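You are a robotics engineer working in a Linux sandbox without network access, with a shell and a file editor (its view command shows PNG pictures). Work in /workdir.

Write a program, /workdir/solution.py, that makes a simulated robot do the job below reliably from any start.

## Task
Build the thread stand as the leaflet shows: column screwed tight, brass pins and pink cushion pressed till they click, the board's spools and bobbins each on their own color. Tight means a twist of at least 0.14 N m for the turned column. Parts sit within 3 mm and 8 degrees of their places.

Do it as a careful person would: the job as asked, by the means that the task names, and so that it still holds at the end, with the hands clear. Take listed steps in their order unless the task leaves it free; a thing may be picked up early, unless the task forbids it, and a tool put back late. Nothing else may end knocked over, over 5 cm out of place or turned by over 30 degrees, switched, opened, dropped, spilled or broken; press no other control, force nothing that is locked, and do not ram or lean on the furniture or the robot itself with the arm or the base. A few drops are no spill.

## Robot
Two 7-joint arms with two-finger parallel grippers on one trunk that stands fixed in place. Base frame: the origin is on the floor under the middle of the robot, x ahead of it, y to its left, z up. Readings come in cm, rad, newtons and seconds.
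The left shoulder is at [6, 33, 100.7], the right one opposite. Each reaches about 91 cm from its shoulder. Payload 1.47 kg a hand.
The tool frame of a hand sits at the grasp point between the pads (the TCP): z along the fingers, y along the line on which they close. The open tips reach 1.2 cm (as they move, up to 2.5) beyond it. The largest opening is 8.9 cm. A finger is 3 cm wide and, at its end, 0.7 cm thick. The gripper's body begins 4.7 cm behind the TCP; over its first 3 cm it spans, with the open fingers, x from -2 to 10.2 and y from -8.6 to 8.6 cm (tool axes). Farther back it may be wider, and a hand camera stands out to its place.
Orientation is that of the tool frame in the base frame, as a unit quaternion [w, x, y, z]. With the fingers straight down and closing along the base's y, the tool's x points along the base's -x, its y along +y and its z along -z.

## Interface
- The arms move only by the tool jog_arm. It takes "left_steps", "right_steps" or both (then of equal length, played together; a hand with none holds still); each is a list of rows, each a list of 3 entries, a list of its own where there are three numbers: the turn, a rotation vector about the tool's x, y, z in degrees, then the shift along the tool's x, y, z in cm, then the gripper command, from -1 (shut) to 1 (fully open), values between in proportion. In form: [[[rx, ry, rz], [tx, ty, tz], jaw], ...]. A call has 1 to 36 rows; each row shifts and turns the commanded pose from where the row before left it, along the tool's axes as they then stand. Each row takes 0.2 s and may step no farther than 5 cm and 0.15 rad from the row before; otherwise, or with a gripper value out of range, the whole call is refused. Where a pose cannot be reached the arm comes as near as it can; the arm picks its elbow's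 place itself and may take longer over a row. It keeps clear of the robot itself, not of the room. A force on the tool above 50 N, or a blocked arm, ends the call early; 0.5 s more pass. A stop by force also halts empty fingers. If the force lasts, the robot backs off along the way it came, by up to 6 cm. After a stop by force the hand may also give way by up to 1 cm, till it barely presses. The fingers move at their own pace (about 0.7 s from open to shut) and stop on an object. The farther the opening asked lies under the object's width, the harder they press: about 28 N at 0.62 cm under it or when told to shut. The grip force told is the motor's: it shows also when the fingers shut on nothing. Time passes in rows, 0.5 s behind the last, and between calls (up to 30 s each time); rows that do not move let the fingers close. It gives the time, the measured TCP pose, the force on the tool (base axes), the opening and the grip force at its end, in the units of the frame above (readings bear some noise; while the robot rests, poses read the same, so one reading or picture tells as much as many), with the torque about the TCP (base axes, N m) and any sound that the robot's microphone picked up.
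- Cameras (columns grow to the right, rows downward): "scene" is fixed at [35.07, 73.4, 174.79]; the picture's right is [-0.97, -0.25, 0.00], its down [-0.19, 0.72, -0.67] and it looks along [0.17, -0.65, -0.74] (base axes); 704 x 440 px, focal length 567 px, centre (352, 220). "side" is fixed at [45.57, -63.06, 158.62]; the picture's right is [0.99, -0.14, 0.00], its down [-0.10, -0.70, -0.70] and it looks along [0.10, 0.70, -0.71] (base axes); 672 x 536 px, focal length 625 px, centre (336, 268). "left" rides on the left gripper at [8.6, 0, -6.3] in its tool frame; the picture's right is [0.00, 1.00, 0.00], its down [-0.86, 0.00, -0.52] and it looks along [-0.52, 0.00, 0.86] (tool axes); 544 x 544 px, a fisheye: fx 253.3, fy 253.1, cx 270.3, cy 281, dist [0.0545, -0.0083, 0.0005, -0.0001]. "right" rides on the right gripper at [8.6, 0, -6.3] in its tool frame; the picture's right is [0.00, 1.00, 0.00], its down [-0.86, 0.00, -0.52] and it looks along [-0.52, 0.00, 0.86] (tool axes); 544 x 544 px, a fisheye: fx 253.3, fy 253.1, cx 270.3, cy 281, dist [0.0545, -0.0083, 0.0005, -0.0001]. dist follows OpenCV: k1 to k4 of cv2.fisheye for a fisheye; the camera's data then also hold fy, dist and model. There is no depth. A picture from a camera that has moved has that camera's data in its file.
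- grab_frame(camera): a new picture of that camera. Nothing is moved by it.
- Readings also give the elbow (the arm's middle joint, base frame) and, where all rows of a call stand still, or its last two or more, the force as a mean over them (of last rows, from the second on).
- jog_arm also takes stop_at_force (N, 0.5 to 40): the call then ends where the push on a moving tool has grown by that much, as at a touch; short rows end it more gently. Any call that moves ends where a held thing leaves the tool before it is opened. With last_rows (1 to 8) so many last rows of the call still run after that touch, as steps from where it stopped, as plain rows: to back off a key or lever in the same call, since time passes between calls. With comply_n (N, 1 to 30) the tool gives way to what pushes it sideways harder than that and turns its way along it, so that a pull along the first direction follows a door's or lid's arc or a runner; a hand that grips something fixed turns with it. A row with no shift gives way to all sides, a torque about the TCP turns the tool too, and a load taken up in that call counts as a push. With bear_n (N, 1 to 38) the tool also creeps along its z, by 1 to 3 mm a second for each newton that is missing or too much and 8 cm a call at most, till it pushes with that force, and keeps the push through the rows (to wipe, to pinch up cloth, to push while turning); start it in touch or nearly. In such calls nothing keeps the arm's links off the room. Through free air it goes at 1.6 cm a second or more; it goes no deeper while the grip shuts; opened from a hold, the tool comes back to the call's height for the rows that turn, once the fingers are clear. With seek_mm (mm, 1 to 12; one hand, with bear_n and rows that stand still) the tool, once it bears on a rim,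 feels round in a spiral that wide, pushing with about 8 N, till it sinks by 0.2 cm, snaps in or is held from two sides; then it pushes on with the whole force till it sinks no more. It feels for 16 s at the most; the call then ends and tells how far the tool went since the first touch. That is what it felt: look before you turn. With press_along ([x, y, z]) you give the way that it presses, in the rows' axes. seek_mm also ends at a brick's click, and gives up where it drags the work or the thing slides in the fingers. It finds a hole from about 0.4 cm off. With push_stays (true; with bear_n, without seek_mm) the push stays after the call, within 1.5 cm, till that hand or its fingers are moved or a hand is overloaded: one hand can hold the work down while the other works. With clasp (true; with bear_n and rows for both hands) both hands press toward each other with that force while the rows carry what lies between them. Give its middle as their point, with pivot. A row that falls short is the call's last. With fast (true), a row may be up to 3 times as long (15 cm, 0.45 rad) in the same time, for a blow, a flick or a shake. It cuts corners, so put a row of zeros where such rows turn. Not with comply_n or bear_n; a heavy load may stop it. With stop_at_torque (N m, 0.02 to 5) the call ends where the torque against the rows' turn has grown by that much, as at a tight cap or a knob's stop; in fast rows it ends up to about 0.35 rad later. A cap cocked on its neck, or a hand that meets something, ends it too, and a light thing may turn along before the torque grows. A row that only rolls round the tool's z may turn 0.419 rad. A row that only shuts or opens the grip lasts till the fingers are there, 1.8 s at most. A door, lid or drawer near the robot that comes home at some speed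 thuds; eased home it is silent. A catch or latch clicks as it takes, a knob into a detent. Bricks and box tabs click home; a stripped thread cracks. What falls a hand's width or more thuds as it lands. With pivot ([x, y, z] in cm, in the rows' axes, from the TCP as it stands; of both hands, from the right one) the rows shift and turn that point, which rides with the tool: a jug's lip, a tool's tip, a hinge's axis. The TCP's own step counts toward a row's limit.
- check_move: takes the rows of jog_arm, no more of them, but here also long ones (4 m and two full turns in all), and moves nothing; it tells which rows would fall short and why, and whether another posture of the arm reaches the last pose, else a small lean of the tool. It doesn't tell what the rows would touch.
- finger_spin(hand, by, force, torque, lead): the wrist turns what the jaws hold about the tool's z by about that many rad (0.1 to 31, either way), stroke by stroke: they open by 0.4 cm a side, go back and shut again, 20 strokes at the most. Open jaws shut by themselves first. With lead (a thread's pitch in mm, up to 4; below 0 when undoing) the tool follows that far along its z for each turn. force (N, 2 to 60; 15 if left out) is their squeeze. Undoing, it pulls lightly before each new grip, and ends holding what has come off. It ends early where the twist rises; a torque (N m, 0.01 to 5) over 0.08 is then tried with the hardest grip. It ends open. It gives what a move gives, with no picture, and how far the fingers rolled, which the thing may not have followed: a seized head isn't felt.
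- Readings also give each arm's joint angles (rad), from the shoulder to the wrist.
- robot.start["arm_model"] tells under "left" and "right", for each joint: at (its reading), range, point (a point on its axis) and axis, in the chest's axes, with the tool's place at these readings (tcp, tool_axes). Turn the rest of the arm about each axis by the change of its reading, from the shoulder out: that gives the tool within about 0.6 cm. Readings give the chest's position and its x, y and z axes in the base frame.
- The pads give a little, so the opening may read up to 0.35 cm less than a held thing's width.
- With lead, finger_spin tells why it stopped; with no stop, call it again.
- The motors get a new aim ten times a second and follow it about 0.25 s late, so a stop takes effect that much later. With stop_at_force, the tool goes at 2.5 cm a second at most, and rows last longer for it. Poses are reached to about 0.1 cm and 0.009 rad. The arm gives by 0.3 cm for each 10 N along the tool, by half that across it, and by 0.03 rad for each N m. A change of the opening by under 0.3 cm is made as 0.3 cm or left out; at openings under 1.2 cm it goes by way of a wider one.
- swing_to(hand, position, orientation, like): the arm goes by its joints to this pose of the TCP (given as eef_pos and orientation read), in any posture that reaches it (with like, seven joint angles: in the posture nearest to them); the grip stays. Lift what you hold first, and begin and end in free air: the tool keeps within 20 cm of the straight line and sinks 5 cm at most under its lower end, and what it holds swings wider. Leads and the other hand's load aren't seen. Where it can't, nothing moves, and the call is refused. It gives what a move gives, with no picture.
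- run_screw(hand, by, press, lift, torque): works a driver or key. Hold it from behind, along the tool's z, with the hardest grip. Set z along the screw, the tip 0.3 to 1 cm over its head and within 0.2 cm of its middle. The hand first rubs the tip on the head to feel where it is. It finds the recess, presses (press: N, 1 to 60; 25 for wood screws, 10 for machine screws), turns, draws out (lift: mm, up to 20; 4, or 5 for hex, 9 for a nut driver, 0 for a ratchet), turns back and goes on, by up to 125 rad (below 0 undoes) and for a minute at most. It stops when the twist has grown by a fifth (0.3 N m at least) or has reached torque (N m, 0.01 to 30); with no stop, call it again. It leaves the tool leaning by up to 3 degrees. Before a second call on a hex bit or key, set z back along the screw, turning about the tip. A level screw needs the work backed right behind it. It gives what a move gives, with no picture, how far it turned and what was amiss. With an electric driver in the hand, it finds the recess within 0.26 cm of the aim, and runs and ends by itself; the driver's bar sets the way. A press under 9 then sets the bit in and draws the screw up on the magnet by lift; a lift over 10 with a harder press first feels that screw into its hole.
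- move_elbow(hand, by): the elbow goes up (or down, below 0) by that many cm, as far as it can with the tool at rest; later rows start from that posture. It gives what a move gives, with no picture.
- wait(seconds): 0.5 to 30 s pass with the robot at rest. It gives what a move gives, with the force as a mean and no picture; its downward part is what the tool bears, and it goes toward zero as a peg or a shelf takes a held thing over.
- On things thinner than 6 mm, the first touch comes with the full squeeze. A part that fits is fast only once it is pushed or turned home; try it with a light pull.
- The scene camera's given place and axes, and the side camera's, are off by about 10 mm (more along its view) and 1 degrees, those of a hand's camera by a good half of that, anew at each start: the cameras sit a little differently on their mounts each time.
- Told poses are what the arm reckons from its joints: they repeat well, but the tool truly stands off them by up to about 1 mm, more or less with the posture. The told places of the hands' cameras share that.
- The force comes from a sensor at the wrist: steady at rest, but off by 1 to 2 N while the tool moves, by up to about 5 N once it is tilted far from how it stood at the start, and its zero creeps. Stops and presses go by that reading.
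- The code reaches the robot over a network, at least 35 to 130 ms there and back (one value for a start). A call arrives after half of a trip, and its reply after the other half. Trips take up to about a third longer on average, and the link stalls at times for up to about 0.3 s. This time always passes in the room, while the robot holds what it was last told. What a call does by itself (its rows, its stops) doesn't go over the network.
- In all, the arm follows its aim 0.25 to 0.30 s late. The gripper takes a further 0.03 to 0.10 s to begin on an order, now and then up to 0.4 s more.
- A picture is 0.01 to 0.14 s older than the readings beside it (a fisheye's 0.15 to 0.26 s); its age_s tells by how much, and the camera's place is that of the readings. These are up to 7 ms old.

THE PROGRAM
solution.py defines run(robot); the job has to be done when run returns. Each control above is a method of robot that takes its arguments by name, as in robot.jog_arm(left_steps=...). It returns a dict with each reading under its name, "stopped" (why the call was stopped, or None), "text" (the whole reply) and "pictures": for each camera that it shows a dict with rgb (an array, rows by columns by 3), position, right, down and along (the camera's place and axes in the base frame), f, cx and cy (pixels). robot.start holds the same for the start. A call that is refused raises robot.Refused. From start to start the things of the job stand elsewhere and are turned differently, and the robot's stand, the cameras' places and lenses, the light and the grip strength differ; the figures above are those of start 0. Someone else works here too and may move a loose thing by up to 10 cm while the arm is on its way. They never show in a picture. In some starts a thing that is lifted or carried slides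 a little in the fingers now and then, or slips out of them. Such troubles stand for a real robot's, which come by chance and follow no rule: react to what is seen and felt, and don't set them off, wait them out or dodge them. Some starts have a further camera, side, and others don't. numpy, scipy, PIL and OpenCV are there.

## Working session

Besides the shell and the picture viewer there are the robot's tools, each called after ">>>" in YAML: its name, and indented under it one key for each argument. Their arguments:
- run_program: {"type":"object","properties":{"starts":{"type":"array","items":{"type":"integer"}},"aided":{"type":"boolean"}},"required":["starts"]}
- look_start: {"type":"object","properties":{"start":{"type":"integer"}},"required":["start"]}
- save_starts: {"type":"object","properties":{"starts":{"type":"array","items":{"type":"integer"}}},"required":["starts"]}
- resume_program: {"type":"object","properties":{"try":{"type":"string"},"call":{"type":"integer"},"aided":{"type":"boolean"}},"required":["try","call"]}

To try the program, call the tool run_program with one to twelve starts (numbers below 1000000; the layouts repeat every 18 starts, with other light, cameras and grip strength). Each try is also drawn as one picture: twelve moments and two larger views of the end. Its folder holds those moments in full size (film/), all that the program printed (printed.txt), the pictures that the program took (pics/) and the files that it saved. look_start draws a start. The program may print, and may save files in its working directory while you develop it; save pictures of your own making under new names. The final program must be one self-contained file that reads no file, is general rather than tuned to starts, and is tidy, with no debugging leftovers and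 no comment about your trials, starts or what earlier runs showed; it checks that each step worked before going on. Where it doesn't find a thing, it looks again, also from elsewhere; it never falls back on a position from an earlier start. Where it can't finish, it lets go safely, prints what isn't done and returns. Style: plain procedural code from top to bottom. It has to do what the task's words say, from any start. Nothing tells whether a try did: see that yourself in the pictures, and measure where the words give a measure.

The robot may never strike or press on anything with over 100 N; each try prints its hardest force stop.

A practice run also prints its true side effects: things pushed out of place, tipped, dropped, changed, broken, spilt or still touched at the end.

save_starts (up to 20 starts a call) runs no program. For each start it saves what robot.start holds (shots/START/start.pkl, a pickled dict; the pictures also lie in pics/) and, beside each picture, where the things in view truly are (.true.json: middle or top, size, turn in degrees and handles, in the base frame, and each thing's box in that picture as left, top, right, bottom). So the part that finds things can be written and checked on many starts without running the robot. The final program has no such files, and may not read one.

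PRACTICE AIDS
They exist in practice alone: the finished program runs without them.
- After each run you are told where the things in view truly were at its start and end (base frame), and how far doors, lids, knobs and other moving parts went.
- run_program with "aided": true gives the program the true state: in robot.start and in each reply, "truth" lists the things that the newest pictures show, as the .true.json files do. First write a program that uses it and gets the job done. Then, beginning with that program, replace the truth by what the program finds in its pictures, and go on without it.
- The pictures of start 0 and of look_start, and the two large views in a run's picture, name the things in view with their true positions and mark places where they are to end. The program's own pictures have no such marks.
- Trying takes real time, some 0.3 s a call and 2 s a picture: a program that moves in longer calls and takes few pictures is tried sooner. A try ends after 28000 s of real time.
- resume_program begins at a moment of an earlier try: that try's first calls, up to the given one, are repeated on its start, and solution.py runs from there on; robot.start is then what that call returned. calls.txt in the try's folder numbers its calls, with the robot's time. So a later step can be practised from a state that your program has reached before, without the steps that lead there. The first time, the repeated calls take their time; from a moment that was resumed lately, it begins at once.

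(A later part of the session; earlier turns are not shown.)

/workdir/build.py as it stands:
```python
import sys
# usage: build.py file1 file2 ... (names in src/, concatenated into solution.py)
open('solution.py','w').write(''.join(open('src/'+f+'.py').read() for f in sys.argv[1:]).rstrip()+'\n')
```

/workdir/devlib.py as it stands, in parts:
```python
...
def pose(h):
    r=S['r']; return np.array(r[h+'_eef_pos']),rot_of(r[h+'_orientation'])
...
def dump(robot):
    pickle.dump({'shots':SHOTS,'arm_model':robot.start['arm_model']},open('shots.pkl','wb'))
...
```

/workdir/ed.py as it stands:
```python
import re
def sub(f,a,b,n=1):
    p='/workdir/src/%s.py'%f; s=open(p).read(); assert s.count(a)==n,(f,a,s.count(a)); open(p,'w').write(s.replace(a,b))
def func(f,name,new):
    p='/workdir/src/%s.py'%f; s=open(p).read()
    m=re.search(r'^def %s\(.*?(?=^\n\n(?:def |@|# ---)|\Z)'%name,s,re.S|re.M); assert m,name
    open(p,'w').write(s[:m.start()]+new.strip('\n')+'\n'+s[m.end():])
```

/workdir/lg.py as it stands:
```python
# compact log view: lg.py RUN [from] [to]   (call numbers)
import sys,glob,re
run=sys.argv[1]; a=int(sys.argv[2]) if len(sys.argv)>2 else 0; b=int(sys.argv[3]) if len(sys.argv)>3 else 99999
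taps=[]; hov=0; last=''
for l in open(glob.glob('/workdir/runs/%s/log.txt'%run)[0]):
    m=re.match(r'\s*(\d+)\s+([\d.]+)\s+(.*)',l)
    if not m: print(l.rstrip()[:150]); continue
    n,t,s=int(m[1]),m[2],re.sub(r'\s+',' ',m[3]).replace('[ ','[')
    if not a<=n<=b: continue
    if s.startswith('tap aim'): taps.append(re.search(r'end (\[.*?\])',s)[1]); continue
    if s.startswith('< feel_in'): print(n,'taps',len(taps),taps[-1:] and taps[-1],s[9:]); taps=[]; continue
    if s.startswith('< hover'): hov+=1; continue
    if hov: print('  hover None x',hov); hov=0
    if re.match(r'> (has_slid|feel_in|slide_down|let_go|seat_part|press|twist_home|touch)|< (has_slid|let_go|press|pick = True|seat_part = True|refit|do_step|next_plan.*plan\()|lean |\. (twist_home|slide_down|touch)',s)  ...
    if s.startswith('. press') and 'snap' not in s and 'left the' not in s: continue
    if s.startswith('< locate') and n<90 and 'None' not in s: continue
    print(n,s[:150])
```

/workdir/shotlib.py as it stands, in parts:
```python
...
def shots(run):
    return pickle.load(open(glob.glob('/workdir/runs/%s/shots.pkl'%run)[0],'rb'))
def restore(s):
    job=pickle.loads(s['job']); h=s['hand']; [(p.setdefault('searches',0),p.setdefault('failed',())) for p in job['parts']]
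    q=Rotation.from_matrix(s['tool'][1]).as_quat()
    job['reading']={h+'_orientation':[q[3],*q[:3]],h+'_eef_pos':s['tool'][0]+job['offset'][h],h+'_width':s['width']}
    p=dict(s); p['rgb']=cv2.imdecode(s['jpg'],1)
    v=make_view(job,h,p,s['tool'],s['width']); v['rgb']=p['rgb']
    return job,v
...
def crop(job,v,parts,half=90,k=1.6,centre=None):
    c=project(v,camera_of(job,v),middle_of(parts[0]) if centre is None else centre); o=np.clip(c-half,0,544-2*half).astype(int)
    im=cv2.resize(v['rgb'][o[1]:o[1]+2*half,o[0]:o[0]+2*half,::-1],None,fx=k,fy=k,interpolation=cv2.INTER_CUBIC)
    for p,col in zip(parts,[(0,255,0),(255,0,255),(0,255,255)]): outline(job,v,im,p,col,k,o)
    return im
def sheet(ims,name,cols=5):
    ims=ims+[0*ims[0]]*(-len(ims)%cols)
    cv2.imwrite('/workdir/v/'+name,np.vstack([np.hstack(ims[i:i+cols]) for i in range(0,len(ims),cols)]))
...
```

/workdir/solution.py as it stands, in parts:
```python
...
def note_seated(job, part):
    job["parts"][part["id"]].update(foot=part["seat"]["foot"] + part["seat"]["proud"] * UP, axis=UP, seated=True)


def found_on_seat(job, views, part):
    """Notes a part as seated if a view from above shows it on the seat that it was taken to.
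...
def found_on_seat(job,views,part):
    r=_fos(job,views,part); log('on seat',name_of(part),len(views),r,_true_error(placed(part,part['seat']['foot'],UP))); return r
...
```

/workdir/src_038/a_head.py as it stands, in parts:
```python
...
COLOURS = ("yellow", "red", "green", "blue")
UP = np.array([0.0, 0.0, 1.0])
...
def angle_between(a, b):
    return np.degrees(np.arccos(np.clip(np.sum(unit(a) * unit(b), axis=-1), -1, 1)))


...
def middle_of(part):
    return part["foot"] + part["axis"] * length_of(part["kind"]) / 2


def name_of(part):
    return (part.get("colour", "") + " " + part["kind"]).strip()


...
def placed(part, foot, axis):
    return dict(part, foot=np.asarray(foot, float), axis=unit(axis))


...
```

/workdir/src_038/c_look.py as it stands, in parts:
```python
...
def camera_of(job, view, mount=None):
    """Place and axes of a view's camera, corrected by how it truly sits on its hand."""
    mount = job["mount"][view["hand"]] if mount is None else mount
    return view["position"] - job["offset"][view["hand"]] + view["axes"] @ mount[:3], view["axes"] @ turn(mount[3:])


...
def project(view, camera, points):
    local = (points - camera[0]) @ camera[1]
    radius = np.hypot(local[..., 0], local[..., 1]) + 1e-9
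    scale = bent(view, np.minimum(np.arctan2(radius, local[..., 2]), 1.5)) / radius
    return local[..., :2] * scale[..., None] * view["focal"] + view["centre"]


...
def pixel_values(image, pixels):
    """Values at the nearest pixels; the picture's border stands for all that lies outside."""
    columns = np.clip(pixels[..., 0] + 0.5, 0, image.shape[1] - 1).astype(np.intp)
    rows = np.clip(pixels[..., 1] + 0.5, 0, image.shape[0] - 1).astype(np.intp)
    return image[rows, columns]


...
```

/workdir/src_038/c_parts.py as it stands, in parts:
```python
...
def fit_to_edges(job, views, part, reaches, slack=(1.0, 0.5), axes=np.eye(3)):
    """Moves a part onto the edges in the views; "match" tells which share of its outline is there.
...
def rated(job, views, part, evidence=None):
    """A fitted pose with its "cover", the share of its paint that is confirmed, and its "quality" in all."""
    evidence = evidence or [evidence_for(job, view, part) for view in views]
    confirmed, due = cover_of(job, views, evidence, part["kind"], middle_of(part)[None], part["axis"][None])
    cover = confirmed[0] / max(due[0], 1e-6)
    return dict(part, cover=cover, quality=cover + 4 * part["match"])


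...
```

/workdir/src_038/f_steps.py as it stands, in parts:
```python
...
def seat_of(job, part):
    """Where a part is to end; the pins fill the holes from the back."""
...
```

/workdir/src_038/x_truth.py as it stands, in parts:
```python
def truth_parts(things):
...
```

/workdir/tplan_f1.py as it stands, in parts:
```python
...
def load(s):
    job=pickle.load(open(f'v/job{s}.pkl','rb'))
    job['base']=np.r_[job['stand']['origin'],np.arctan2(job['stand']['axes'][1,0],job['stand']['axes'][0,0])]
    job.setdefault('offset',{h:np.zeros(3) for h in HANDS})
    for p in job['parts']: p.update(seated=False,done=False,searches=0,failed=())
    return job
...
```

```bash
cd /workdir; rm -rf src_038; cp -r src src_038; for r in runs/038_*; do echo -n "$(basename $r): "; for k in "> unwind" REFUSED SHORT "< travel" "< hover" "< way_out" "< reach_around" "> search" "> set_down" "pick = False" "> click_home" SLID "on seat.*False"; do echo -n "$(grep -c -- "$k" $r/log.txt) "; done; echo -n " taps: "; python lg.py $(basename $r) | grep " taps " | awk '{printf "%s ",$3}'; echo; done; grep -h "SHORT\|REFUSED" runs/038_*/log.txt | sed -E 's/^ *[0-9]+ +[0-9.]+ +//; s/row [0-9]+/row/g; s/[0-9]\.[0-9]+/x/g' | cut -c1-130 | sort | uniq -c | sort -rn | head -12; grep -h "joints.*loaded" runs/038_*/log.txt | sed -E 's/.*joints //' | tr -d '[]' | awk '{a=$2<0?-$2:$2; c=$4<0?-$4:$4; if(a>2.3||c>2.4) print}'
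```

```text
038_start118: 4 0 0 0 1 0 1 1 1 1 0 0 3  taps: 2 4 3 3 3 1 1 1 1 1 1 1 1 3 1 
038_start19: 5 0 0 1 1 0 0 1 3 0 1 0 3  taps: 6 2 2 2 2 1 1 1 1 1 1 1 1 4 2 
038_start20: 1 0 0 0 0 0 0 0 1 0 0 0 1  taps: 1 4 2 2 2 1 1 1 1 1 1 1 1 2 1 
038_start21: 1 0 0 0 0 0 2 2 1 2 0 0 4  taps: 1 2 2 2 2 1 1 1 1 1 1 1 1 1 1 
038_start22: 2 0 0 0 0 0 0 0 1 0 1 0 3  taps: 2 4 4 2 3 1 1 1 1 1 1 1 1 3 1 
038_start24: 2 0 0 1 1 0 0 2 2 1 0 0 2  taps: 1 2 2 3 2 1 1 1 1 1 1 1 1 2 1 
038_start25: 1 0 0 0 0 0 0 1 0 0 0 0 3  taps: 10 2 2 2 3 1 1 1 1 1 1 1 1 1 1 
038_start27: 1 0 0 0 0 0 1 1 0 1 0 0 1  taps: 1 2 2 2 2 1 1 1 1 1 1 1 1 1 1 
038_start29: 0 0 0 0 0 0 0 0 0 0 0 0 0  taps: 3 2 2 2 2 1 1 1 1 1 3 1 1 5 1 
038_start30: 2 0 0 1 1 0 0 1 0 0 0 0 2  taps: 1 3 2 2 2 1 1 1 1 1 1 1 1 2 3 
left -2.71 -0.84  2.44  0.93  0.99  1.71  1.21 loaded
right -2.44 -0.76  2.41  1.28  1.44  1.77  1.11 loaded
```

```bash
cd /workdir && grep -h "on seat.* [2-9] False" runs/038_*/log.txt | cut -c1-140; grep -h -B3 -A3 "< hover" runs/038_start118/log.txt | cut -c1-170; for s in 19 22; do grep -h -B12 -A8 "> click_home" runs/038_start$s/log.txt | sed -E 's/ +/ /g' | cut -c1-150; done; tail -qn1 runs/038_*/log.txt | awk '{printf "%s ",$5}'
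```

```text
 398  749.0    on seat red spool 4 False true-est [ 8.16 16.49 -2.49] tilt 90
 324  635.7    on seat yellow spool 3 False true-est [-0.13 -0.09 -0.01] tilt 0
 336  621.4    on seat blue spool 4 False true-est [-5.53 20.11 -2.47] tilt 90
 546 1051.2     seen_again blue bobbin [-11.45  29.22  -1.9 ] [-0.98 -0.19  0.  ] -> [-0.04  0.01 -0.  ] m0.33 c0.46 true-est [-0.03  0.04 -0.15] tilt 90
 549 1056.2   < pick = True
 549 1056.2   > seat_part  left {}
 549 1056.2    < hover  left blue bobbin [4.18 4.05 4.6 ] [0. 0. 1.] m0.33 c0.46 [4.9 3.3] = None
 551 1064.0      joints left [-2.71 -0.84  2.44  0.93  0.99  1.71  1.21] loaded
 551 1064.0    > has_slid  left
 552 1064.0     hold [-0.71 -0.    2.44] [-0.5  -0.   -0.87]  true-est [ 0.01 -0.03  0.05] tilt 3
 608 1202.4 . press [ 64.35 -7.25 101.59] F [-2.2 -1.9 22. ] T [0.07 0.29 0.05] w 4.69 26.6 
 609 1203.9 . press [ 64.34 -7.24 101.6 ] F [ 0.5 -0.4 12.4] T [0.04 0.17 0.06] w 4.69 27.1 
 610 1205.4 . press [ 64.32 -7.24 101.62] F [ 1. -0.1 7.4] T [0.04 0.07 0.02] w 4.69 26.5 
 611 1206.9 . press [ 64.31 -7.25 101.64] F [0.9 0.5 4.2] T [-0.03 0.06 0.04] w 4.69 27.1 
 612 1208.3 . press [ 64.3 -7.27 101.65] F [1.2 1.1 2.7] T [-0.08 0.01 0.02] w 4.69 27.1 
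 613 1209.8 . press [ 64.32 -7.33 101.66] F [1.5 0.8 2.1] T [0. 0.02 0.03] w 4.69 26.9 
 613 1211.3 < press = 101.79
 614 1212.5 > let_go right
 616 1215.7 < let_go = cushion [-0.06 -0.1 11.29] [0. 0. 1.] m0.48 c0.64
 617 1215.7 on seat cushion 1 False true-est [-0. -0.04 0.14] tilt 0
 626 1233.6 on seat cushion 3 True true-est [-0. -0.04 0.14] tilt 0
 626 1233.6 < seat_part = None
 626 1233.6 > click_home cushion [-0.01 -0.02 11.15] [0. 0. 1.]
 626 1233.6 > touch [2] [ 64. -5.96 102.21] 1.50
 627 1233.6 . touch [ 56.66 -4.49 104.58] F [ 0.3 0.7 -0.3] T [-0.1 0.04 -0.01] w 0.0 21.8 
 630 1240.5 . touch [ 63.49 -5.83 106.11] F [0.5 0.7 0. ] T [-0.11 0.08 -0.01] w 0.0 22.2 
 631 1241.3 . touch [ 63.49 -5.83 106.11] F [ 0.1 0.8 -0.1] T [-0.13 0.02 -0.01] w 0.0 21.6 
 632 1242.6 . touch [ 63.51 -5.81 104.86] F [0.2 0.5 0.3] T [-0.11 0.06 0. ] w 0.0 21.5 the force on the tool changed by as much as was asked; the c
 632 1246.1 < touch = [2]
 632 1246.1 > press right 37 2.50 [0.22 0.62 0. ]
 633 1246.1 . press [ 63.51 -5.78 104.84] F [0. 0.5 4.2] T [-0.13 0.09 0. ] w 0.0 22.1 
 524 1012.2 . press [ 64.14 -2.41 101.7 ] F [-1.2 -2. 22.8] T [-0.07 0.2 0.02] w 4.6 27.9 
 525 1013.6 . press [ 64.13 -2.42 101.7 ] F [ 1. 0.5 13.5] T [-0.03 0.08 0. ] w 4.6 28.3 
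 526 1015.1 . press [ 64.14 -2.41 101.71] F [1. 0.2 8.2] T [0.01 0.07 0. ] w 4.6 27.9 
 527 1016.5 . press [ 64.13 -2.41 101.72] F [1.5 0.9 4.9] T [-0.01 0. -0.02] w 4.6 28.1 
 528 1017.9 . press [ 64.12 -2.41 101.72] F [1.8 0.9 3.7] T [ 0.02 -0.02 -0.03] w 4.6 28.2 
 529 1019.3 . press [ 64.13 -2.4 101.72] F [0.8 0.5 2.6] T [ 0.01 0. -0.01] w 4.6 28.6 
 529 1020.7 < press = 101.80
 530 1022.0 > let_go right
 532 1025.1 < let_go = cushion [-0.1 -0.04 11.36] [-0. 0. 1.] m0.45 c0.45
 533 1025.1 on seat cushion 1 False true-est [-0. 0.01 0.21] tilt 0
 542 1042.7 on seat cushion 3 True true-est [-0. 0.01 0.21] tilt 0
 542 1042.7 < seat_part = None
 542 1042.7 > click_home cushion [-0.02 -0.01 11.15] [0. 0. 1.]
 542 1042.7 > touch [2] [ 64. -1.01 102.14] 1.50
 543 1042.7 . touch [ 56.72 0.1 104.48] F [ 0.1 -0.2 0.3] T [ 0.05 0.04 -0.03] w 0.0 22.8 
 546 1049.0 . touch [ 63.52 -0.94 106.06] F [ 0.2 -0.4 0.2] T [0.07 0.04 0. ] w 0.0 22.9 
 547 1049.8 . touch [ 63.53 -0.94 106.04] F [ 0.3 -0.6 0.2] T [0.1 0.05 0.01] w 0.0 22.5 
 548 1051.0 . touch [ 63.52 -0.94 104.84] F [ 0.1 -0.6 1. ] T [ 0.08 0.05 -0.01] w 0.0 22.9 the force on the tool changed by as much as was asked; the
 548 1054.3 < touch = [2]
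 548 1054.3 > press right 37 2.50 [ 0.28 -0.52 0.1 ]
 549 1054.3 . press [ 63.49 -0.91 104.83] F [-0.2 -0.7 4.1] T [ 0.07 0.08 -0.02] w 0.0 22.9 
2487 2599 2188 2195 2276 2236 2097 2132 2204 2215 
```

```bash
cd /workdir && python lg.py 038_start24 305 400 | cut -c1-130 | head -50; for s in 19 22; do grep -h -A25 "> click_home" runs/038_start$s/log.txt | grep -E "snap|click_home =" | sed -E 's/ +/ /g' | cut -c1-150; done; grep -l "yellow spool 3 False" runs/038*/log.txt
```

```text
305 . press [59.82 -10.02 94.87] F [0. -1.2 8.2] T [0.03 -0.04 0. ] w 0.48 26.0 snap 
310 < seat_part = None
310 > pick plan(left blue spool 6.2 w3.15+1.3 slant 29 lean 29 roll -5 final)
316 seen_again blue spool [-6.99 16.03 0. ] [0. 0. 1.] -> [0. 0.01 0. ] m0.60 c0.90 true-est [0.07 -0.04 0.01] tilt 0
322 hold [-1.51 0. 3.9 ] [0.5 -0. -0.87] true-est [0.11 -0.02 -0.04] tilt 0
324 taps 1 [0.06 -0.06 5.11]  = True
326 < slide_down = 0.31
330 on seat blue spool 1 True true-est [0.16 -0.1 0.01] tilt 0
330 < seat_part = None
330 > pick plan(right green spool 6.5 w3.15+1.3 slant 14 lean 15 roll 14 final)
335 seen_again green spool [5.86 11.11 0. ] [-0. 0. 1.] -> [-0.08 -0.03 0. ] m0.71 c0.82 true-est [0.1 -0.01 0.01] tilt 0
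341 hold [-0.45 -0. 3.99] [0.26 0. -0.97] true-est [0.08 0.01 0.05] tilt 0
343 taps 1 [0.03 -0.03 5.31]  = True
345 < slide_down = 0.31
349 on seat green spool 1 True true-est [0.07 0.1 0.01] tilt 0
349 < seat_part = None
349 > pick plan(right yellow spool 6.6 w3.15+1.3 slant 14 lean 15 roll 41 final)
352 seen_again yellow spool [-0.96 10.92 0. ] [0. -0. 1.] -> [-0.04 -0.05 0. ] m0.60 c0.92 true-est [0.08 0.01 0.01] tilt 0
359 hold [-0.91 0. 3.92] [0.26 0. -0.97] true-est [0.01 0.01 0.06] tilt 0
361 taps 1 [-0.03 -0.04 5.17]  = True
363 < slide_down = 0.32
367 on seat yellow spool 1 True true-est [0.07 0.09 0.01] tilt 0
367 < seat_part = None
367 > pick plan(left red spool 6.8 w3.15+1.3 slant 0 lean 0 roll -5 final)
369 joints right [-2.46 0.73 2.42 2.02 -0.46 1.7 0.5 ] 
369 > unwind right
371 joints right [-2.46 0.73 2.43 2.02 -0.46 1.7 0.5 ] 
372 < unwind = None
377 seen_again red spool [6.74 28.72 0. ] [0. -0. 1.] -> [-0.01 -0.01 0.01] m0.74 c0.98 true-est [0.07 -0.04 0.01] tilt 0
383 . travel [67.43 12.56 93.69] F [-0.5 -0.1 0.1] T [0.04 -0.08 0. ] w 0.0 22.5 the held thing left the tool; the commanded pose 
383 < travel left [59.92 -1.77 101.96] = False
  hover None x 1
383 < seat_part = None
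383 > search 
398 on seat red spool 4 False true-est [8.16 16.49 -2.49] tilt 90
398 < locate [5] red spool = red spool [4.11 20.62 -0.4 ] [0.32 0.95 0. ] m0.56 c0.91
398 < search = None
398 > pick plan(left red spool 4.4 w3.15+1.3 slant 59 lean 29 roll 86 final)
 636 1251.7 . press [ 63.4 -5.76 104.69] F [-2. -0.2 15.8] T [-0.15 0.21 -0.02] w 0.0 21.7 snap 
 640 1259.3 < click_home = True
 553 1061.6 . press [ 63.42 -0.93 104.69] F [-1.6 -1.4 19.1] T [ 0. 0.22 -0.04] w 0.0 22.9 snap 
 558 1070.3 < click_home = True
runs/038_start25/log.txt
```

```bash
cd /workdir && export OMP_NUM_THREADS=1; python lg.py 038_start25 310 372 | cut -c1-130 | head -20; cat > t9.py <<'EOF'
from shotlib import *
import shotlib
ims=[]; worst=[]
for run in sys.argv[1:]:
  S=shots(run); groups={}
  for s in S:
    if s['stack'][-1:]!=['seat_part']: continue
    job,v=restore(s)
    ps=[p for p in job['parts'] if 'seat' in p and not p['seated']]
    if not ps: continue
    part=ps[0]; pose=placed(part,part['seat']['foot']+part['seat']['proud']*UP,UP)
    f=rated(job,[v],fit_to_edges(job,[v],pose,(4,3,2,1.5),((0.1,0.1,0.4),0.03))); a=angle_between(camera_of(job,v)[0]-pose['foot'],UP)
    groups.setdefault(name_of(part),[]).append(('%.0f:m%.2f c%.2f d%.1f'%(a,f['match'],f['cover'],np.linalg.norm(f['foot']-pose['foot'])),crop(job,v,[f],90,1.4)))
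  for k,g in groups.items():
    if len(g)>1:
        print(run[4:],k,*[x[0] for x in g],sep=' | ')
        if 'spool' in k or 'bobbin' in k: ims+=[x[1] for x in g][:4]
sheet(ims[:16],'a.png',4)
EOF
python t9.py 038_start25 038_start118 038_start19 038_start20 038_start21 038_start22 038_start24 038_start27 038_start30
```

```text
311 < slide_down = 0.33
315 on seat yellow spool 1 False true-est [-0.13 -0.09 -0.01] tilt 0
323 joints left [1.75 0.09 -1.33 2.02 0.17 0.72 -1.91] 
324 on seat yellow spool 3 False true-est [-0.13 -0.09 -0.01] tilt 0
324 < seat_part = None
324 > search 
341 on seat yellow spool 4 True true-est [-0.13 -0.09 -0.01] tilt 0
341 < search = None
341 > pick plan(left green spool 6.5 w3.15+1.3 slant 0 lean 0 roll -2 final)
347 seen_again green spool [1.87 17.08 0. ] [0. -0. 1.] -> [-0.01 0.05 0. ] m0.68 c0.97 true-est [0.03 -0.03 -0.01] tilt 0
353 hold [-0.02 0. 3.72] [0. -0. -1.] true-est [0.06 -0.05 -0.04] tilt 0
355 taps 1 [-0.03 -0.04 5.05]  = True
357 < slide_down = 0.31
361 on seat green spool 1 True true-est [0.07 -0.02 -0.01] tilt 0
361 < seat_part = None
361 > pick plan(left blue spool 6.8 w3.15+1.3 slant 0 lean 0 roll 11 final)
364 seen_again blue spool [13.86 33.52 -0.9 ] [-0. -0. 1.] -> [-0.05 0.04 0. ] m0.69 c0.86 true-est [0.06 -0.05 -0.01] tilt 0
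372 hold [-0.01 0. 4.2 ] [0. -0. -1.] true-est [0.05 -0.01 0.03] tilt 0
start25 | column | 67:m0.60 c0.70 d0.1 | 29:m0.66 c0.32 d0.1 | 28:m0.35 c0.36 d0.1 | 29:m0.46 c0.45 d0.1
start25 | yellow spool | 84:m0.54 c0.52 d0.0 | 35:m0.45 c-0.41 d0.1 | 27:m0.54 c-0.33 d0.1 | 20:m0.42 c-0.21 d0.1
start118 | column | 75:m0.60 c0.84 d0.1 | 28:m0.64 c0.35 d0.1 | 28:m0.52 c0.29 d0.1 | 30:m0.46 c0.33 d0.1
start118 | green spool | 61:m0.58 c0.40 d0.1 | 40:m0.40 c-0.60 d0.1 | 38:m0.59 c-0.21 d0.1 | 39:m0.58 c-0.20 d0.0
start118 | blue bobbin | 65:m0.45 c0.27 d0.0 | 37:m0.35 c0.12 d0.2 | 41:m0.38 c0.10 d0.1 | 48:m0.42 c0.11 d0.1
start19 | column | 74:m0.61 c0.75 d0.2 | 29:m0.54 c0.38 d0.1 | 28:m0.40 c0.29 d0.1 | 30:m0.45 c0.42 d0.0
start19 | green bobbin | 10:m0.26 c-0.03 d0.1 | 47:m0.41 c0.04 d0.0 | 47:m0.40 c-0.03 d0.1 | 48:m0.54 c0.13 d0.1
start19 | cushion | 60:m0.42 c0.33 d0.1 | 43:m0.59 c0.27 d0.1 | 46:m0.54 c0.33 d0.0 | 43:m0.60 c0.35 d0.1
start20 | column | 71:m0.56 c0.69 d0.2 | 29:m0.50 c0.38 d0.1 | 29:m0.33 c0.31 d0.1 | 28:m0.44 c0.40 d0.0
start21 | column | 76:m0.57 c0.83 d0.1 | 27:m0.68 c0.23 d0.0 | 29:m0.64 c0.36 d0.0 | 30:m0.61 c0.36 d0.0
start21 | yellow spool | 84:m0.53 c0.18 d0.1 | 33:m0.53 c-0.45 d0.0 | 28:m0.60 c-0.34 d0.0 | 22:m0.52 c-0.25 d0.0
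start21 | blue bobbin | 22:m0.28 c-0.03 d0.1 | 33:m0.41 c0.07 d0.1 | 41:m0.35 c0.12 d0.1 | 48:m0.50 c0.12 d0.1
start21 | collar | 67:m0.53 c0.26 d0.0 | 49:m0.58 c0.45 d0.0 | 40:m0.48 c0.49 d0.0 | 52:m0.51 c0.59 d0.0
start22 | column | 80:m0.57 c0.88 d0.1 | 31:m0.67 c0.37 d0.1 | 26:m0.39 c0.31 d0.0 | 30:m0.43 c0.41 d0.0
start22 | blue spool | 72:m0.56 c0.46 d0.1 | 30:m0.60 c0.01 d0.2 | 33:m0.56 c0.01 d0.2 | 40:m0.54 c0.09 d0.1
start22 | cushion | 62:m0.41 c0.30 d0.1 | 45:m0.59 c0.19 d0.0 | 42:m0.59 c0.28 d0.1 | 44:m0.62 c0.32 d0.0
start24 | blue bobbin | 65:m0.54 c0.36 d0.1 | 36:m0.50 c0.02 d0.2 | 38:m0.40 c0.04 d0.1 | 48:m0.37 c0.13 d0.1
start27 | yellow bobbin | 23:m0.27 c-0.05 d0.0 | 40:m0.42 c-0.01 d0.1 | 32:m0.51 c-0.28 d0.1 | 26:m0.41 c-0.18 d0.1
start30 | blue spool | 73:m0.64 c0.77 d0.1 | 27:m0.60 c0.01 d0.1 | 33:m0.61 c0.06 d0.2 | 41:m0.63 c0.08 d0.1
```

View /workdir/v/a.png

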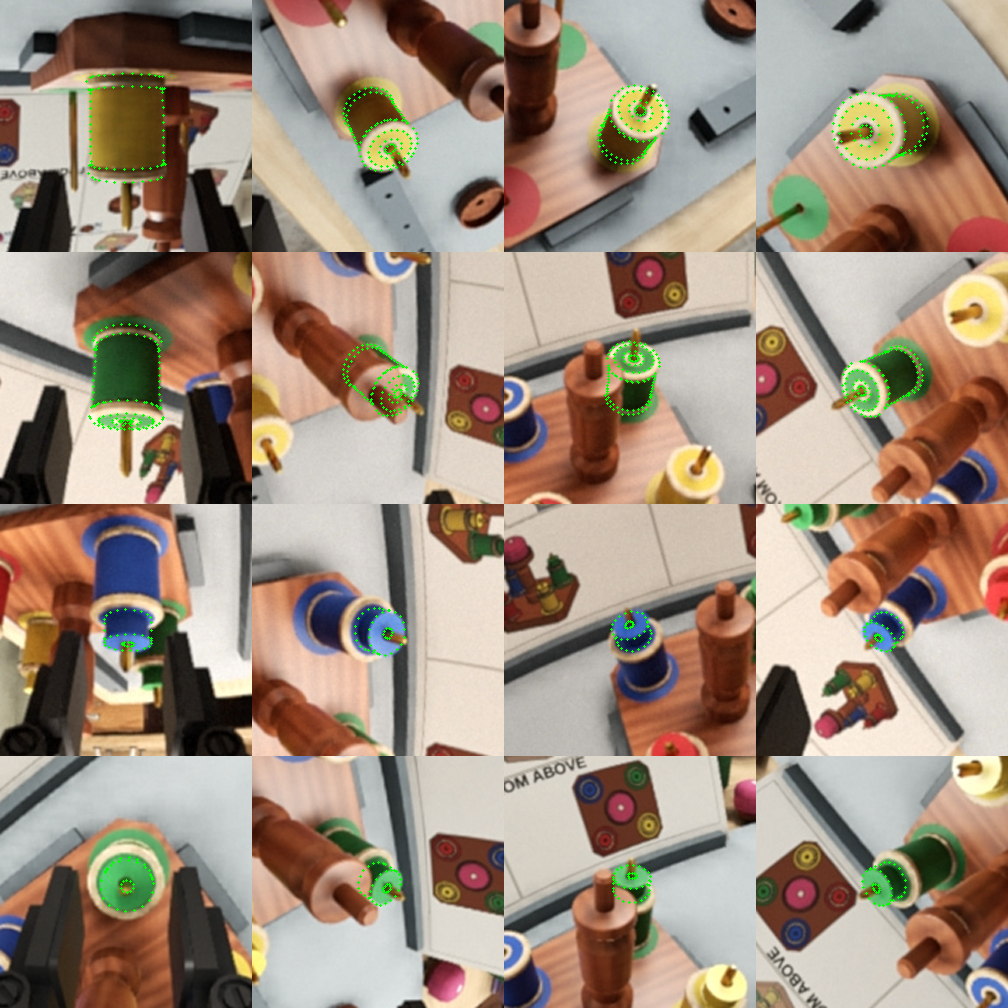

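```bash
cd /workdir && export OMP_NUM_THREADS=1; cat > t10.py <<'EOF'
from shotlib import *
R=[]
for run in sys.argv[2:]:
  for s in shots(run):
    j0=pickle.loads(s['job'])
    if sum(p['done'] for p in j0['parts'] if p['kind']=='pin')<4 or j0['load'][s['hand']]: continue
    job,v=restore(s); T=truth_parts(s.get('truth') or [])
    def there(p):
        st=seat_of(job,p); return p['done'] or any(name_of(t)==name_of(p) and np.linalg.norm(middle_of(t)-middle_of(placed(p,st['foot'],UP)))<.5 for t in T)
    P={name_of(p):p for p in job['parts']}
    for c in COLOURS:
        sp,bo=P[c+' spool'],P[c+' bobbin']
        for p in [sp]*(not there(bo))+[bo]*bool(there(sp)):
            pose=placed(p,seat_of(job,p)['foot'],UP); eye=camera_of(job,v); a=angle_between(eye[0]-pose['foot'],UP)
            if a>58 or np.linalg.norm(eye[0]-pose['foot'])>30 or not pixel_values(v['clear'],project(v,eye,middle_of(pose)[None]))[0]: continue
            f=rated(job,[v],fit_to_edges(job,[v],pose,(4,3,2,1.5),((0.1,0.1,0.4),0.03)))
            R.append((run,s['n'],p['kind'],c,bool(there(p)),a,f['match'],f['cover'],np.linalg.norm(f['foot']-pose['foot']),f['outline']))
pickle.dump(R,open(sys.argv[1],'wb'))
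EOF
(timeout 570 python t10.py v/s1.pkl 038_start25 038_start118 038_start19 038_start20 038_start21 024_start8 024_start11 024_start16 029_start1 029_start2 & timeout 570 python t10.py v/s2.pkl 038_start22 038_start24 038_start27 038_start30 038_start29 024_start6 024_start7 024_start12 029_start3 029_start7; wait); python - <<'EOF'
import pickle,numpy as np
R=pickle.load(open('v/s1.pkl','rb'))+pickle.load(open('v/s2.pkl','rb'))
for k in ('spool','bobbin'):
  for w,th in ((1,.25),(.5,.25),(.5,.3),(.3,.3),(0,.36),(0,.42)):
    o=[]
    for pos in (True,False):
      for c in ('yellow','red','green','blue'):
        X=np.array([r[6:9] for r in R if r[2]==k and r[4]==pos and r[3]==c]); ok=(X[:,0]+w*np.minimum(X[:,1],0)>th)&(X[:,2]<.5); o.append('%d/%d'%(ok.sum(),len(X)))
      o.append('|')
    print(k,w,th,*o)
  print(sorted([(round(r[6],2),round(r[7],2),round(r[8],1),int(r[5]),r[9],r[3],r[0][:3]+r[0][9:],r[1]) for r in R if r[2]==k and not r[4] and r[8]<.5],reverse=True)[:8].__repr__().replace('np.float64',''))
EOF
```

```text
spool 1 0.25 95/117 87/90 91/100 154/155 | 0/40 0/86 0/49 0/50 |
spool 0.5 0.25 110/117 88/90 95/100 154/155 | 0/40 0/86 0/49 0/50 |
spool 0.5 0.3 108/117 86/90 92/100 154/155 | 0/40 0/86 0/49 0/50 |
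spool 0.3 0.3 112/117 87/90 95/100 154/155 | 0/40 0/86 0/49 0/50 |
spool 0 0.36 110/117 86/90 98/100 154/155 | 0/40 0/86 0/49 0/50 |
spool 0 0.42 89/117 85/90 95/100 153/155 | 0/40 0/86 0/49 0/50 |
[((0.2), (-0.46), (0.1), 40, 124, 'green', '0248', 323), ((0.14), (-0.52), (0.0), 40, 78, 'green', '0291', 408), ((0.14), (-0.82), (0.1), 36, 64, 'red', '03819', 411), ((0.13), (-0.4), (0.1), 40, 93, 'blue', '02411', 661), ((0.13), (-0.55), (0.1), 40, 120, 'blue', '03825', 324), ((0.12), (0.04), (0.2), 8, 88, 'green', '0248', 383), ((0.12), (-0.23), (0.1), 11, 100, 'blue', '03820', 338), ((0.12), (-0.39), (0.1), 52, 64, 'red', '03824', 335)]
bobbin 1 0.25 180/243 181/220 218/258 186/207 | 0/110 0/79 0/95 0/136 |
bobbin 0.5 0.25 205/243 192/220 233/258 190/207 | 0/110 0/79 4/95 0/136 |
bobbin 0.5 0.3 188/243 186/220 223/258 185/207 | 0/110 0/79 2/95 0/136 |
bobbin 0.3 0.3 211/243 195/220 239/258 187/207 | 0/110 1/79 3/95 1/136 |
bobbin 0 0.36 203/243 197/220 234/258 176/207 | 0/110 5/79 5/95 7/136 |
bobbin 0 0.42 143/243 179/220 199/258 144/207 | 0/110 0/79 2/95 1/136 |
[((0.47), (-0.28), (0.0), 3, 28, 'green', '03821', 406), ((0.45), (-0.49), (0.1), 39, 42, 'blue', '03822', 365), ((0.43), (-0.21), (0.1), 6, 38, 'green', '03819', 466), ((0.4), (-0.34), (0.2), 17, 40, 'red', '03825', 456), ((0.4), (-0.53), (0.1), 40, 43, 'blue', '038118', 481), ((0.38), (-0.29), (0.1), 4, 28, 'green', '0291', 446), ((0.38), (-0.42), (0.2), 32, 43, 'red', '0293', 575), ((0.38), (-0.48), (0.1), 38, 42, 'blue', '03830', 439)]
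```

```bash
cd /workdir && cat > e15.py <<'EOF'
from ed import *
func("e_survey", "found_on_seat", '''def found_on_seat(job, views, part):
    """Notes a part as seated if a view from above shows it on the seat that it was taken to.

    Seen from the side, it might as well stand before its pin or behind it. From above, a spool's
    thread lies in shade, so its colour counts less.
    """
    pose = placed(part, part["seat"]["foot"] + part["seat"]["proud"] * UP, UP)
    for view in views:
        seen = rated(job, [view], fit_to_edges(job, [view], pose, (4, 3, 2, 1.5), ((0.1, 0.1, 0.4), 0.03)))
        steep = angle_between(camera_of(job, view)[0] - pose["foot"], UP) < 58
        likeness = seen["match"] + min(seen["cover"], 0) * (0.3 if part["kind"] == "spool" else 1)
        if steep and likeness > 0.25 and np.linalg.norm(seen["foot"] - pose["foot"]) < 0.5:
            note_seated(job, part)
            return True
    return False
''')
EOF
python e15.py; python build.py a_head b_hand c_look c_parts d_plan e_survey f_steps && python undefined.py; awk 'length>120' solution.py | head; grep -n -i "truth\|open(\|pickle\|debug\|trial\|practice" solution.py; python -c "import solution"; cp solution.py final3.py; rm -rf src_final3; cp -r src src_final3
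```

```text
(no output)
```

>>> run_program:
  starts: [136,137,138,139,140,141]

```text
start 136: the program ran to its end; ended at 1095 s after 575 calls; force stops 0; side effects: none; picture: runs/039_start136/film.png
truly, at the start (base frame, cm): green wooden spool middle [71.6, 44.6, 87.5], turned 9.0 degrees; green plastic bobbin middle [70.9, 27.4, 87.5], turned 53.0 degrees; red wooden spool middle [76.1, 34.1, 88.9], turned -113.0 degrees; red plastic bobbin middle [54.3, 29.3, 87.5], turned -5.0 degrees; blue wooden spool middle [70.9, 33.6, 88.9], turned 106.0 degrees; blue plastic bobbin middle [52.8, 38.4, 86.9], turned -82.0 degrees; yellow wooden spool middle [65.5, 25.3, 88.9], turned -12.0 degrees; yellow plastic bobbin middle [60.5, 33.5, 87.5], turned -55.0 degrees; cushion collar middle [66.1, -15.4, 87.7], turned -48.0 degrees; turned column middle [71.9, 20.9, 88.3], turned 5.0 degrees; brass pin middle [58.2, -3.5, 90.7], turned -90.0 degrees; brass pin middle [58.2, -8.3, 90.7], turned -90.0 degrees; brass pin middle [58.2, -13.1, 90.7], turned -90.0 degrees; brass pin middle [58.2, -17.9, 90.7], turned -90.0 degrees; pink cushion top middle [66.0, -23.5, 88.9], turned -173.0 degrees; thread stand base middle [64.0, 9.0, 88.5], turned -90.0 degrees
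truly, at the end (base frame, cm): green wooden spool middle [68.0, 4.7, 90.9], turned -173.0 degrees; green plastic bobbin middle [68.0, 4.8, 93.5], turned 30.0 degrees; red wooden spool middle [59.9, 13.3, 90.9], turned -136.0 degrees; red plastic bobbin middle [60.0, 13.2, 93.5], turned -21.0 degrees; blue wooden spool middle [68.2, 13.0, 90.9], turned 122.0 degrees; blue plastic bobbin middle [68.2, 13.1, 93.5], turned 53.0 degrees; yellow wooden spool middle [59.9, 5.1, 90.9], turned -2.0 degrees; yellow plastic bobbin middle [59.8, 5.0, 93.5], turned -88.0 degrees; cushion collar middle [64.0, 9.1, 98.2], turned -26.0 degrees; turned column middle [64.0, 9.0, 94.0], turned -36.0 degrees; brass pin middle [68.2, 13.1, 91.5], turned -60.0 degrees; brass pin middle [59.8, 5.0, 91.5], turned -82.0 degrees; brass pin middle [60.0, 13.2, 91.5], turned -67.0 degrees; brass pin middle [68.0, 4.8, 91.5], turned -90.0 degrees; pink cushion top middle [64.0, 9.0, 100.0], turned -150.0 degrees
The column is screwed in with 0.23 N m.
The thread stand is built.

start 137: the program ran to its end; ended at 876 s after 464 calls; force stops 0; side effects: none; picture: runs/039_start137/film.png
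truly, at the start (base frame, cm): green wooden spool middle [54.8, 40.9, 88.9], turned 70.0 degrees; green plastic bobbin middle [53.1, 35.9, 86.6], turned 18.0 degrees; red wooden spool middle [64.5, 32.6, 88.9], turned -54.0 degrees; red plastic bobbin middle [63.4, 41.2, 87.5], turned 76.0 degrees; blue wooden spool middle [55.0, 25.0, 88.9], turned -46.0 degrees; blue plastic bobbin middle [69.8, 26.5, 87.5], turned -57.0 degrees; yellow wooden spool middle [78.0, 37.5, 88.4], turned -87.0 degrees; yellow plastic bobbin middle [66.9, 21.2, 87.5], turned 5.0 degrees; cushion collar middle [65.7, -16.0, 87.7], turned -139.0 degrees; turned column middle [52.5, -1.9, 87.8], turned -44.0 degrees; brass pin middle [58.2, -3.5, 90.7], turned -90.0 degrees; brass pin middle [58.2, -8.3, 90.7], turned -90.0 degrees; brass pin middle [58.2, -13.1, 90.7], turned -90.0 degrees; brass pin middle [58.2, -17.9, 90.7], turned -90.0 degrees; pink cushion top middle [52.5, -22.5, 88.5], turned 7.0 degrees
truly, at the end (base frame, cm): green wooden spool middle [68.0, 4.9, 90.9], turned 175.0 degrees; green plastic bobbin middle [68.0, 4.8, 93.5], turned 118.0 degrees; red wooden spool middle [60.0, 13.3, 90.9], turned -76.0 degrees; red plastic bobbin middle [60.0, 13.2, 93.5], turned 27.0 degrees; blue wooden spool middle [68.3, 13.1, 90.9], turned -17.0 degrees; blue plastic bobbin middle [68.2, 13.0, 93.5], turned -72.0 degrees; yellow wooden spool middle [59.9, 5.0, 90.9], turned -120.0 degrees; yellow plastic bobbin middle [59.8, 5.0, 93.5], turned -9.0 degrees; cushion collar middle [63.9, 9.1, 98.2], turned -123.0 degrees; turned column middle [64.0, 9.0, 94.0], turned 71.0 degrees; brass pin middle [68.2, 13.1, 91.5], turned -67.0 degrees; brass pin middle [59.8, 5.0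, 91.5], turned -83.0 degrees; brass pin middle [60.0, 13.2, 91.5], turned -67.0 degrees; brass pin middle [68.0, 4.9, 91.5], turned -82.0 degrees; pink cushion top middle [64.0, 9.0, 100.0], turned 36.0 degrees
The column is screwed in with 0.21 N m.
The thread stand is built.

start 138: the program ran to its end; ended at 969 s after 507 calls; force stops 0; side effects: none; picture: runs/039_start138/film.png
truly, at the start (base frame, cm): green wooden spool middle [65.8, 33.9, 88.4], turned 104.0 degrees; green plastic bobbin middle [50.2, 20.0, 87.5], turned -70.0 degrees; red wooden spool middle [70.0, 26.2, 88.9], turned -41.0 degrees; red plastic bobbin middle [61.8, 8.4, 87.5], turned -48.0 degrees; blue wooden spool middle [49.2, 35.5, 87.5], turned 168.0 degrees; blue plastic bobbin middle [62.2, 20.7, 87.5], turned -48.0 degrees; yellow wooden spool middle [61.4, 14.2, 88.9], turned -81.0 degrees; yellow plastic bobbin middle [66.6, 15.0, 87.5], turned -89.0 degrees; cushion collar middle [48.1, -25.6, 87.4], turned -100.0 degrees; turned column middle [56.4, -29.3, 88.3], turned -7.0 degrees; brass pin middle [53.2, -13.5, 90.7], turned -90.0 degrees; brass pin middle [53.2, -18.3, 90.7], turned -90.0 degrees; brass pin middle [53.2, -23.1, 90.7], turned -90.0 degrees; brass pin middle [53.2, -27.9, 90.7], turned -90.0 degrees; pink cushion top middle [65.6, -26.6, 88.9], turned -66.0 degrees; thread stand base middle [59.0, -1.0, 88.5], turned -90.0 degrees
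truly, at the end (base frame, cm): green wooden spool middle [63.0, -5.0, 90.9], turned 37.0 degrees; green plastic bobbin middle [63.1, -5.1, 93.5], turned -91.0 degrees; red wooden spool middle [55.0, 3.2, 90.9], turned -63.0 degrees; red plastic bobbin middle [54.9, 3.2, 93.5], turned -108.0 degrees; blue wooden spool middle [63.2, 3.1, 90.9], turned -88.0 degrees; blue plastic bobbin middle [63.1, 3.1, 93.5], turned -45.0 degrees; yellow wooden spool middle [54.9, -5.0, 90.9], turned -62.0 degrees; yellow plastic bobbin middle [54.9, -5.0, 93.5], turned -21.0 degrees; cushion collar middle [58.9, -0.9, 98.2], turned -81.0 degrees; turned column middle [59.0, -1.0, 94.0], turned 90.0 degrees; brass pin middle [63.1, 3.1, 91.5], turned -45.0 degrees; brass pin middle [63.0, -5.1, 91.5], turned -105.0 degrees; brass pin middle [54.9, 3.2, 91.5], turned -105.0 degrees; brass pin middle [54.8, -5.0, 91.5], turned -67.0 degrees; pink cushion top middle [59.0, -1.0, 100.0], turned -36.0 degrees
The column is screwed in with 0.21 N m.
The thread stand is built.

start 139: the program ran to its end; ended at 1010 s after 543 calls; force stops 0; side effects: none; picture: runs/039_start139/film.png
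truly, at the start (base frame, cm): green wooden spool middle [80.1, 28.9, 87.5], turned 73.0 degrees; green plastic bobbin middle [61.2, 16.5, 87.5], turned 48.0 degrees; red wooden spool middle [52.4, 15.3, 88.4], turned -178.0 degrees; red plastic bobbin middle [66.3, 17.3, 87.5], turned 109.0 degrees; blue wooden spool middle [69.2, 34.9, 88.9], turned 89.0 degrees; blue plastic bobbin middle [70.9, 15.4, 87.5], turned -78.0 degrees; yellow wooden spool middle [54.6, 35.8, 88.9], turned -40.0 degrees; yellow plastic bobbin middle [67.1, 30.4, 87.5], turned 80.0 degrees; cushion collar middle [56.3, -28.0, 87.7], turned 77.0 degrees; turned column middle [61.8, -10.4, 88.3], turned -12.0 degrees; brass pin middle [58.2, -8.5, 90.7], turned -90.0 degrees; brass pin middle [58.2, -13.3, 90.7], turned -90.0 degrees; brass pin middle [58.2, -18.1, 90.7], turned -90.0 degrees; brass pin middle [58.2, -22.9, 90.7], turned -90.0 degrees; pink cushion top middle [73.9, -22.7, 88.9], turned -94.0 degrees; thread stand base middle [64.0, 4.0, 88.5], turned -90.0 degrees
truly, at the end (base frame, cm): green wooden spool middle [68.1, -0.1, 90.9], turned 27.0 degrees; green plastic bobbin middle [68.0, -0.3, 93.5], turned -51.0 degrees; red wooden spool middle [60.1, 8.2, 90.9], turned -177.0 degrees; red plastic bobbin middle [60.0, 8.2, 93.5], turned 101.0 degrees; blue wooden spool middle [68.3, 8.0, 90.9], turned -9.0 degrees; blue plastic bobbin middle [68.2, 7.9, 93.5], turned -47.0 degrees; yellow wooden spool middle [59.8, -0.1, 90.9], turned -32.0 degrees; yellow plastic bobbin middle [59.8, 0.0, 93.5], turned 76.0 degrees; cushion collar middle [64.0, 4.0, 98.2], turned 91.0 degrees; turned column middle [64.0, 4.0, 94.0], turned 87.0 degrees; brass pin middle [60.0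, 8.2, 91.5], turned -75.0 degrees; brass pin middle [68.0, -0.2, 91.5], turned -83.0 degrees; brass pin middle [68.2, 8.0, 91.5], turned -112.0 degrees; brass pin middle [59.8, 0.0, 91.5], turned -67.0 degrees; pink cushion top middle [64.0, 4.0, 100.0], turned -71.0 degrees
The column is screwed in with 0.22 N m.
The thread stand is built.

start 140: the program ran to its end; ended at 1975 s after 1235 calls; force stops 0; side effects: none; picture: runs/039_start140/film.png
truly, at the start (base frame, cm): green wooden spool middle [70.2, 39.0, 88.4], turned -83.0 degrees; green plastic bobbin middle [71.1, 25.4, 87.5], turned 99.0 degrees; red wooden spool middle [79.8, 35.7, 88.9], turned 112.0 degrees; red plastic bobbin middle [60.4, 18.4, 87.5], turned -152.0 degrees; blue wooden spool middle [69.9, 20.7, 88.9], turned 133.0 degrees; blue plastic bobbin middle [60.1, 38.1, 86.6], turned 152.0 degrees; yellow wooden spool middle [56.1, 10.5, 87.5], turned 89.0 degrees; yellow plastic bobbin middle [62.8, 24.0, 87.5], turned 53.0 degrees; cushion collar middle [58.1, -12.7, 87.4], turned 13.0 degrees; turned column middle [69.8, -6.5, 88.3], turned 84.0 degrees; brass pin middle [63.2, -8.5, 90.7], turned -90.0 degrees; brass pin middle [63.2, -13.3, 90.7], turned -90.0 degrees; brass pin middle [63.2, -18.1, 90.7], turned -90.0 degrees; brass pin middle [63.2, -22.9, 90.7], turned -90.0 degrees; pink cushion top middle [80.0, -26.8, 88.9], turned 151.0 degrees
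truly, at the end (base frame, cm): green wooden spool middle [73.0, -0.2, 90.9], turned -173.0 degrees; green plastic bobbin middle [73.0, -0.2, 93.5], turned 62.0 degrees; red wooden spool middle [65.1, 8.2, 90.9], turned 88.0 degrees; red plastic bobbin middle [65.0, 8.2, 93.5], turned -160.0 degrees; blue wooden spool middle [73.1, 7.9, 90.9], turned 69.0 degrees; blue plastic bobbin middle [73.1, 8.0, 93.5], turned 50.0 degrees; yellow wooden spool middle [64.7, 0.1, 90.9], turned 58.0 degrees; yellow plastic bobbin middle [64.8, 0.0, 93.5], turned 37.0 degrees; cushion collar middle [69.0, 4.0, 98.2], turned 25.0 degrees; turned column middle [69.0, 4.0, 94.0], turned -164.0 degrees; brass pin middle [73.2, 8.0, 91.5], turned -120.0 degrees; brass pin middle [65.0, 8.2, 91.5], turned -82.0 degrees; brass pin middle [73.0, -0.2, 91.5], turned -52.0 degrees; brass pin middle [64.8, 0.0, 91.5], turned -67.0 degrees; pink cushion top middle [69.0, 4.0, 100.0], turned 174.0 degrees
The column is screwed in with 0.24 N m.
The thread stand is built.

start 141: the program ran to its end; ended at 997 s after 520 calls; force stops 0; side effects: none; picture: runs/039_start141/film.png
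truly, at the start (base frame, cm): green wooden spool middle [52.2, 34.2, 88.9], turned -26.0 degrees; green plastic bobbin middle [51.3, 21.8, 87.5], turned 120.0 degrees; red wooden spool middle [54.7, 41.4, 88.9], turned -154.0 degrees; red plastic bobbin middle [68.0, 39.9, 87.5], turned -54.0 degrees; blue wooden spool middle [66.4, 24.7, 88.9], turned -26.0 degrees; blue plastic bobbin middle [47.4, 12.7, 86.6], turned -11.0 degrees; yellow wooden spool middle [58.5, 32.1, 88.9], turned 172.0 degrees; yellow plastic bobbin middle [72.7, 34.9, 86.6], turned -29.0 degrees; cushion collar middle [65.0, -4.2, 87.7], turned 18.0 degrees; turned column middle [68.5, -27.0, 87.4], turned 88.0 degrees; brass pin middle [53.2, -3.5, 90.7], turned -90.0 degrees; brass pin middle [53.2, -8.3, 90.7], turned -90.0 degrees; brass pin middle [53.2, -13.1, 90.7], turned -90.0 degrees; brass pin middle [53.2, -17.9, 90.7], turned -90.0 degrees; pink cushion top middle [67.3, -17.6, 88.9], turned -166.0 degrees; thread stand base middle [59.0, 9.0, 88.5], turned -90.0 degrees
truly, at the end (base frame, cm): green wooden spool middle [63.1, 4.8, 90.9], turned -113.0 degrees; green plastic bobbin middle [63.1, 4.8, 93.5], turned 104.0 degrees; red wooden spool middle [55.0, 13.3, 90.9], turned 171.0 degrees; red plastic bobbin middle [55.0, 13.1, 93.5], turned -84.0 degrees; blue wooden spool middle [63.2, 13.0, 90.9], turned -117.0 degrees; blue plastic bobbin middle [63.2, 13.0, 93.5], turned -3.0 degrees; yellow wooden spool middle [54.9, 4.9, 90.9], turned -172.0 degrees; yellow plastic bobbin middle [54.9, 5.0, 93.5], turned -52.0 degrees; cushion collar middle [59.0, 9.0, 98.2], turned 33.0 degrees; turned column middle [59.0, 9.0, 94.0], turned -108.0 degrees; brass pin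 middle [63.0, 4.8, 91.5], turned -76.0 degrees; brass pin middle [63.2, 13.0, 91.5], turned -45.0 degrees; brass pin middle [55.0, 13.2, 91.6], turned -68.0 degrees; brass pin middle [54.8, 5.0, 91.5], turned -67.0 degrees; pink cushion top middle [59.0, 9.0, 100.0], turned -144.0 degrees
The column is screwed in with 0.21 N m.
The green spool has slipped out of the fingers.
The thread stand is built.
```

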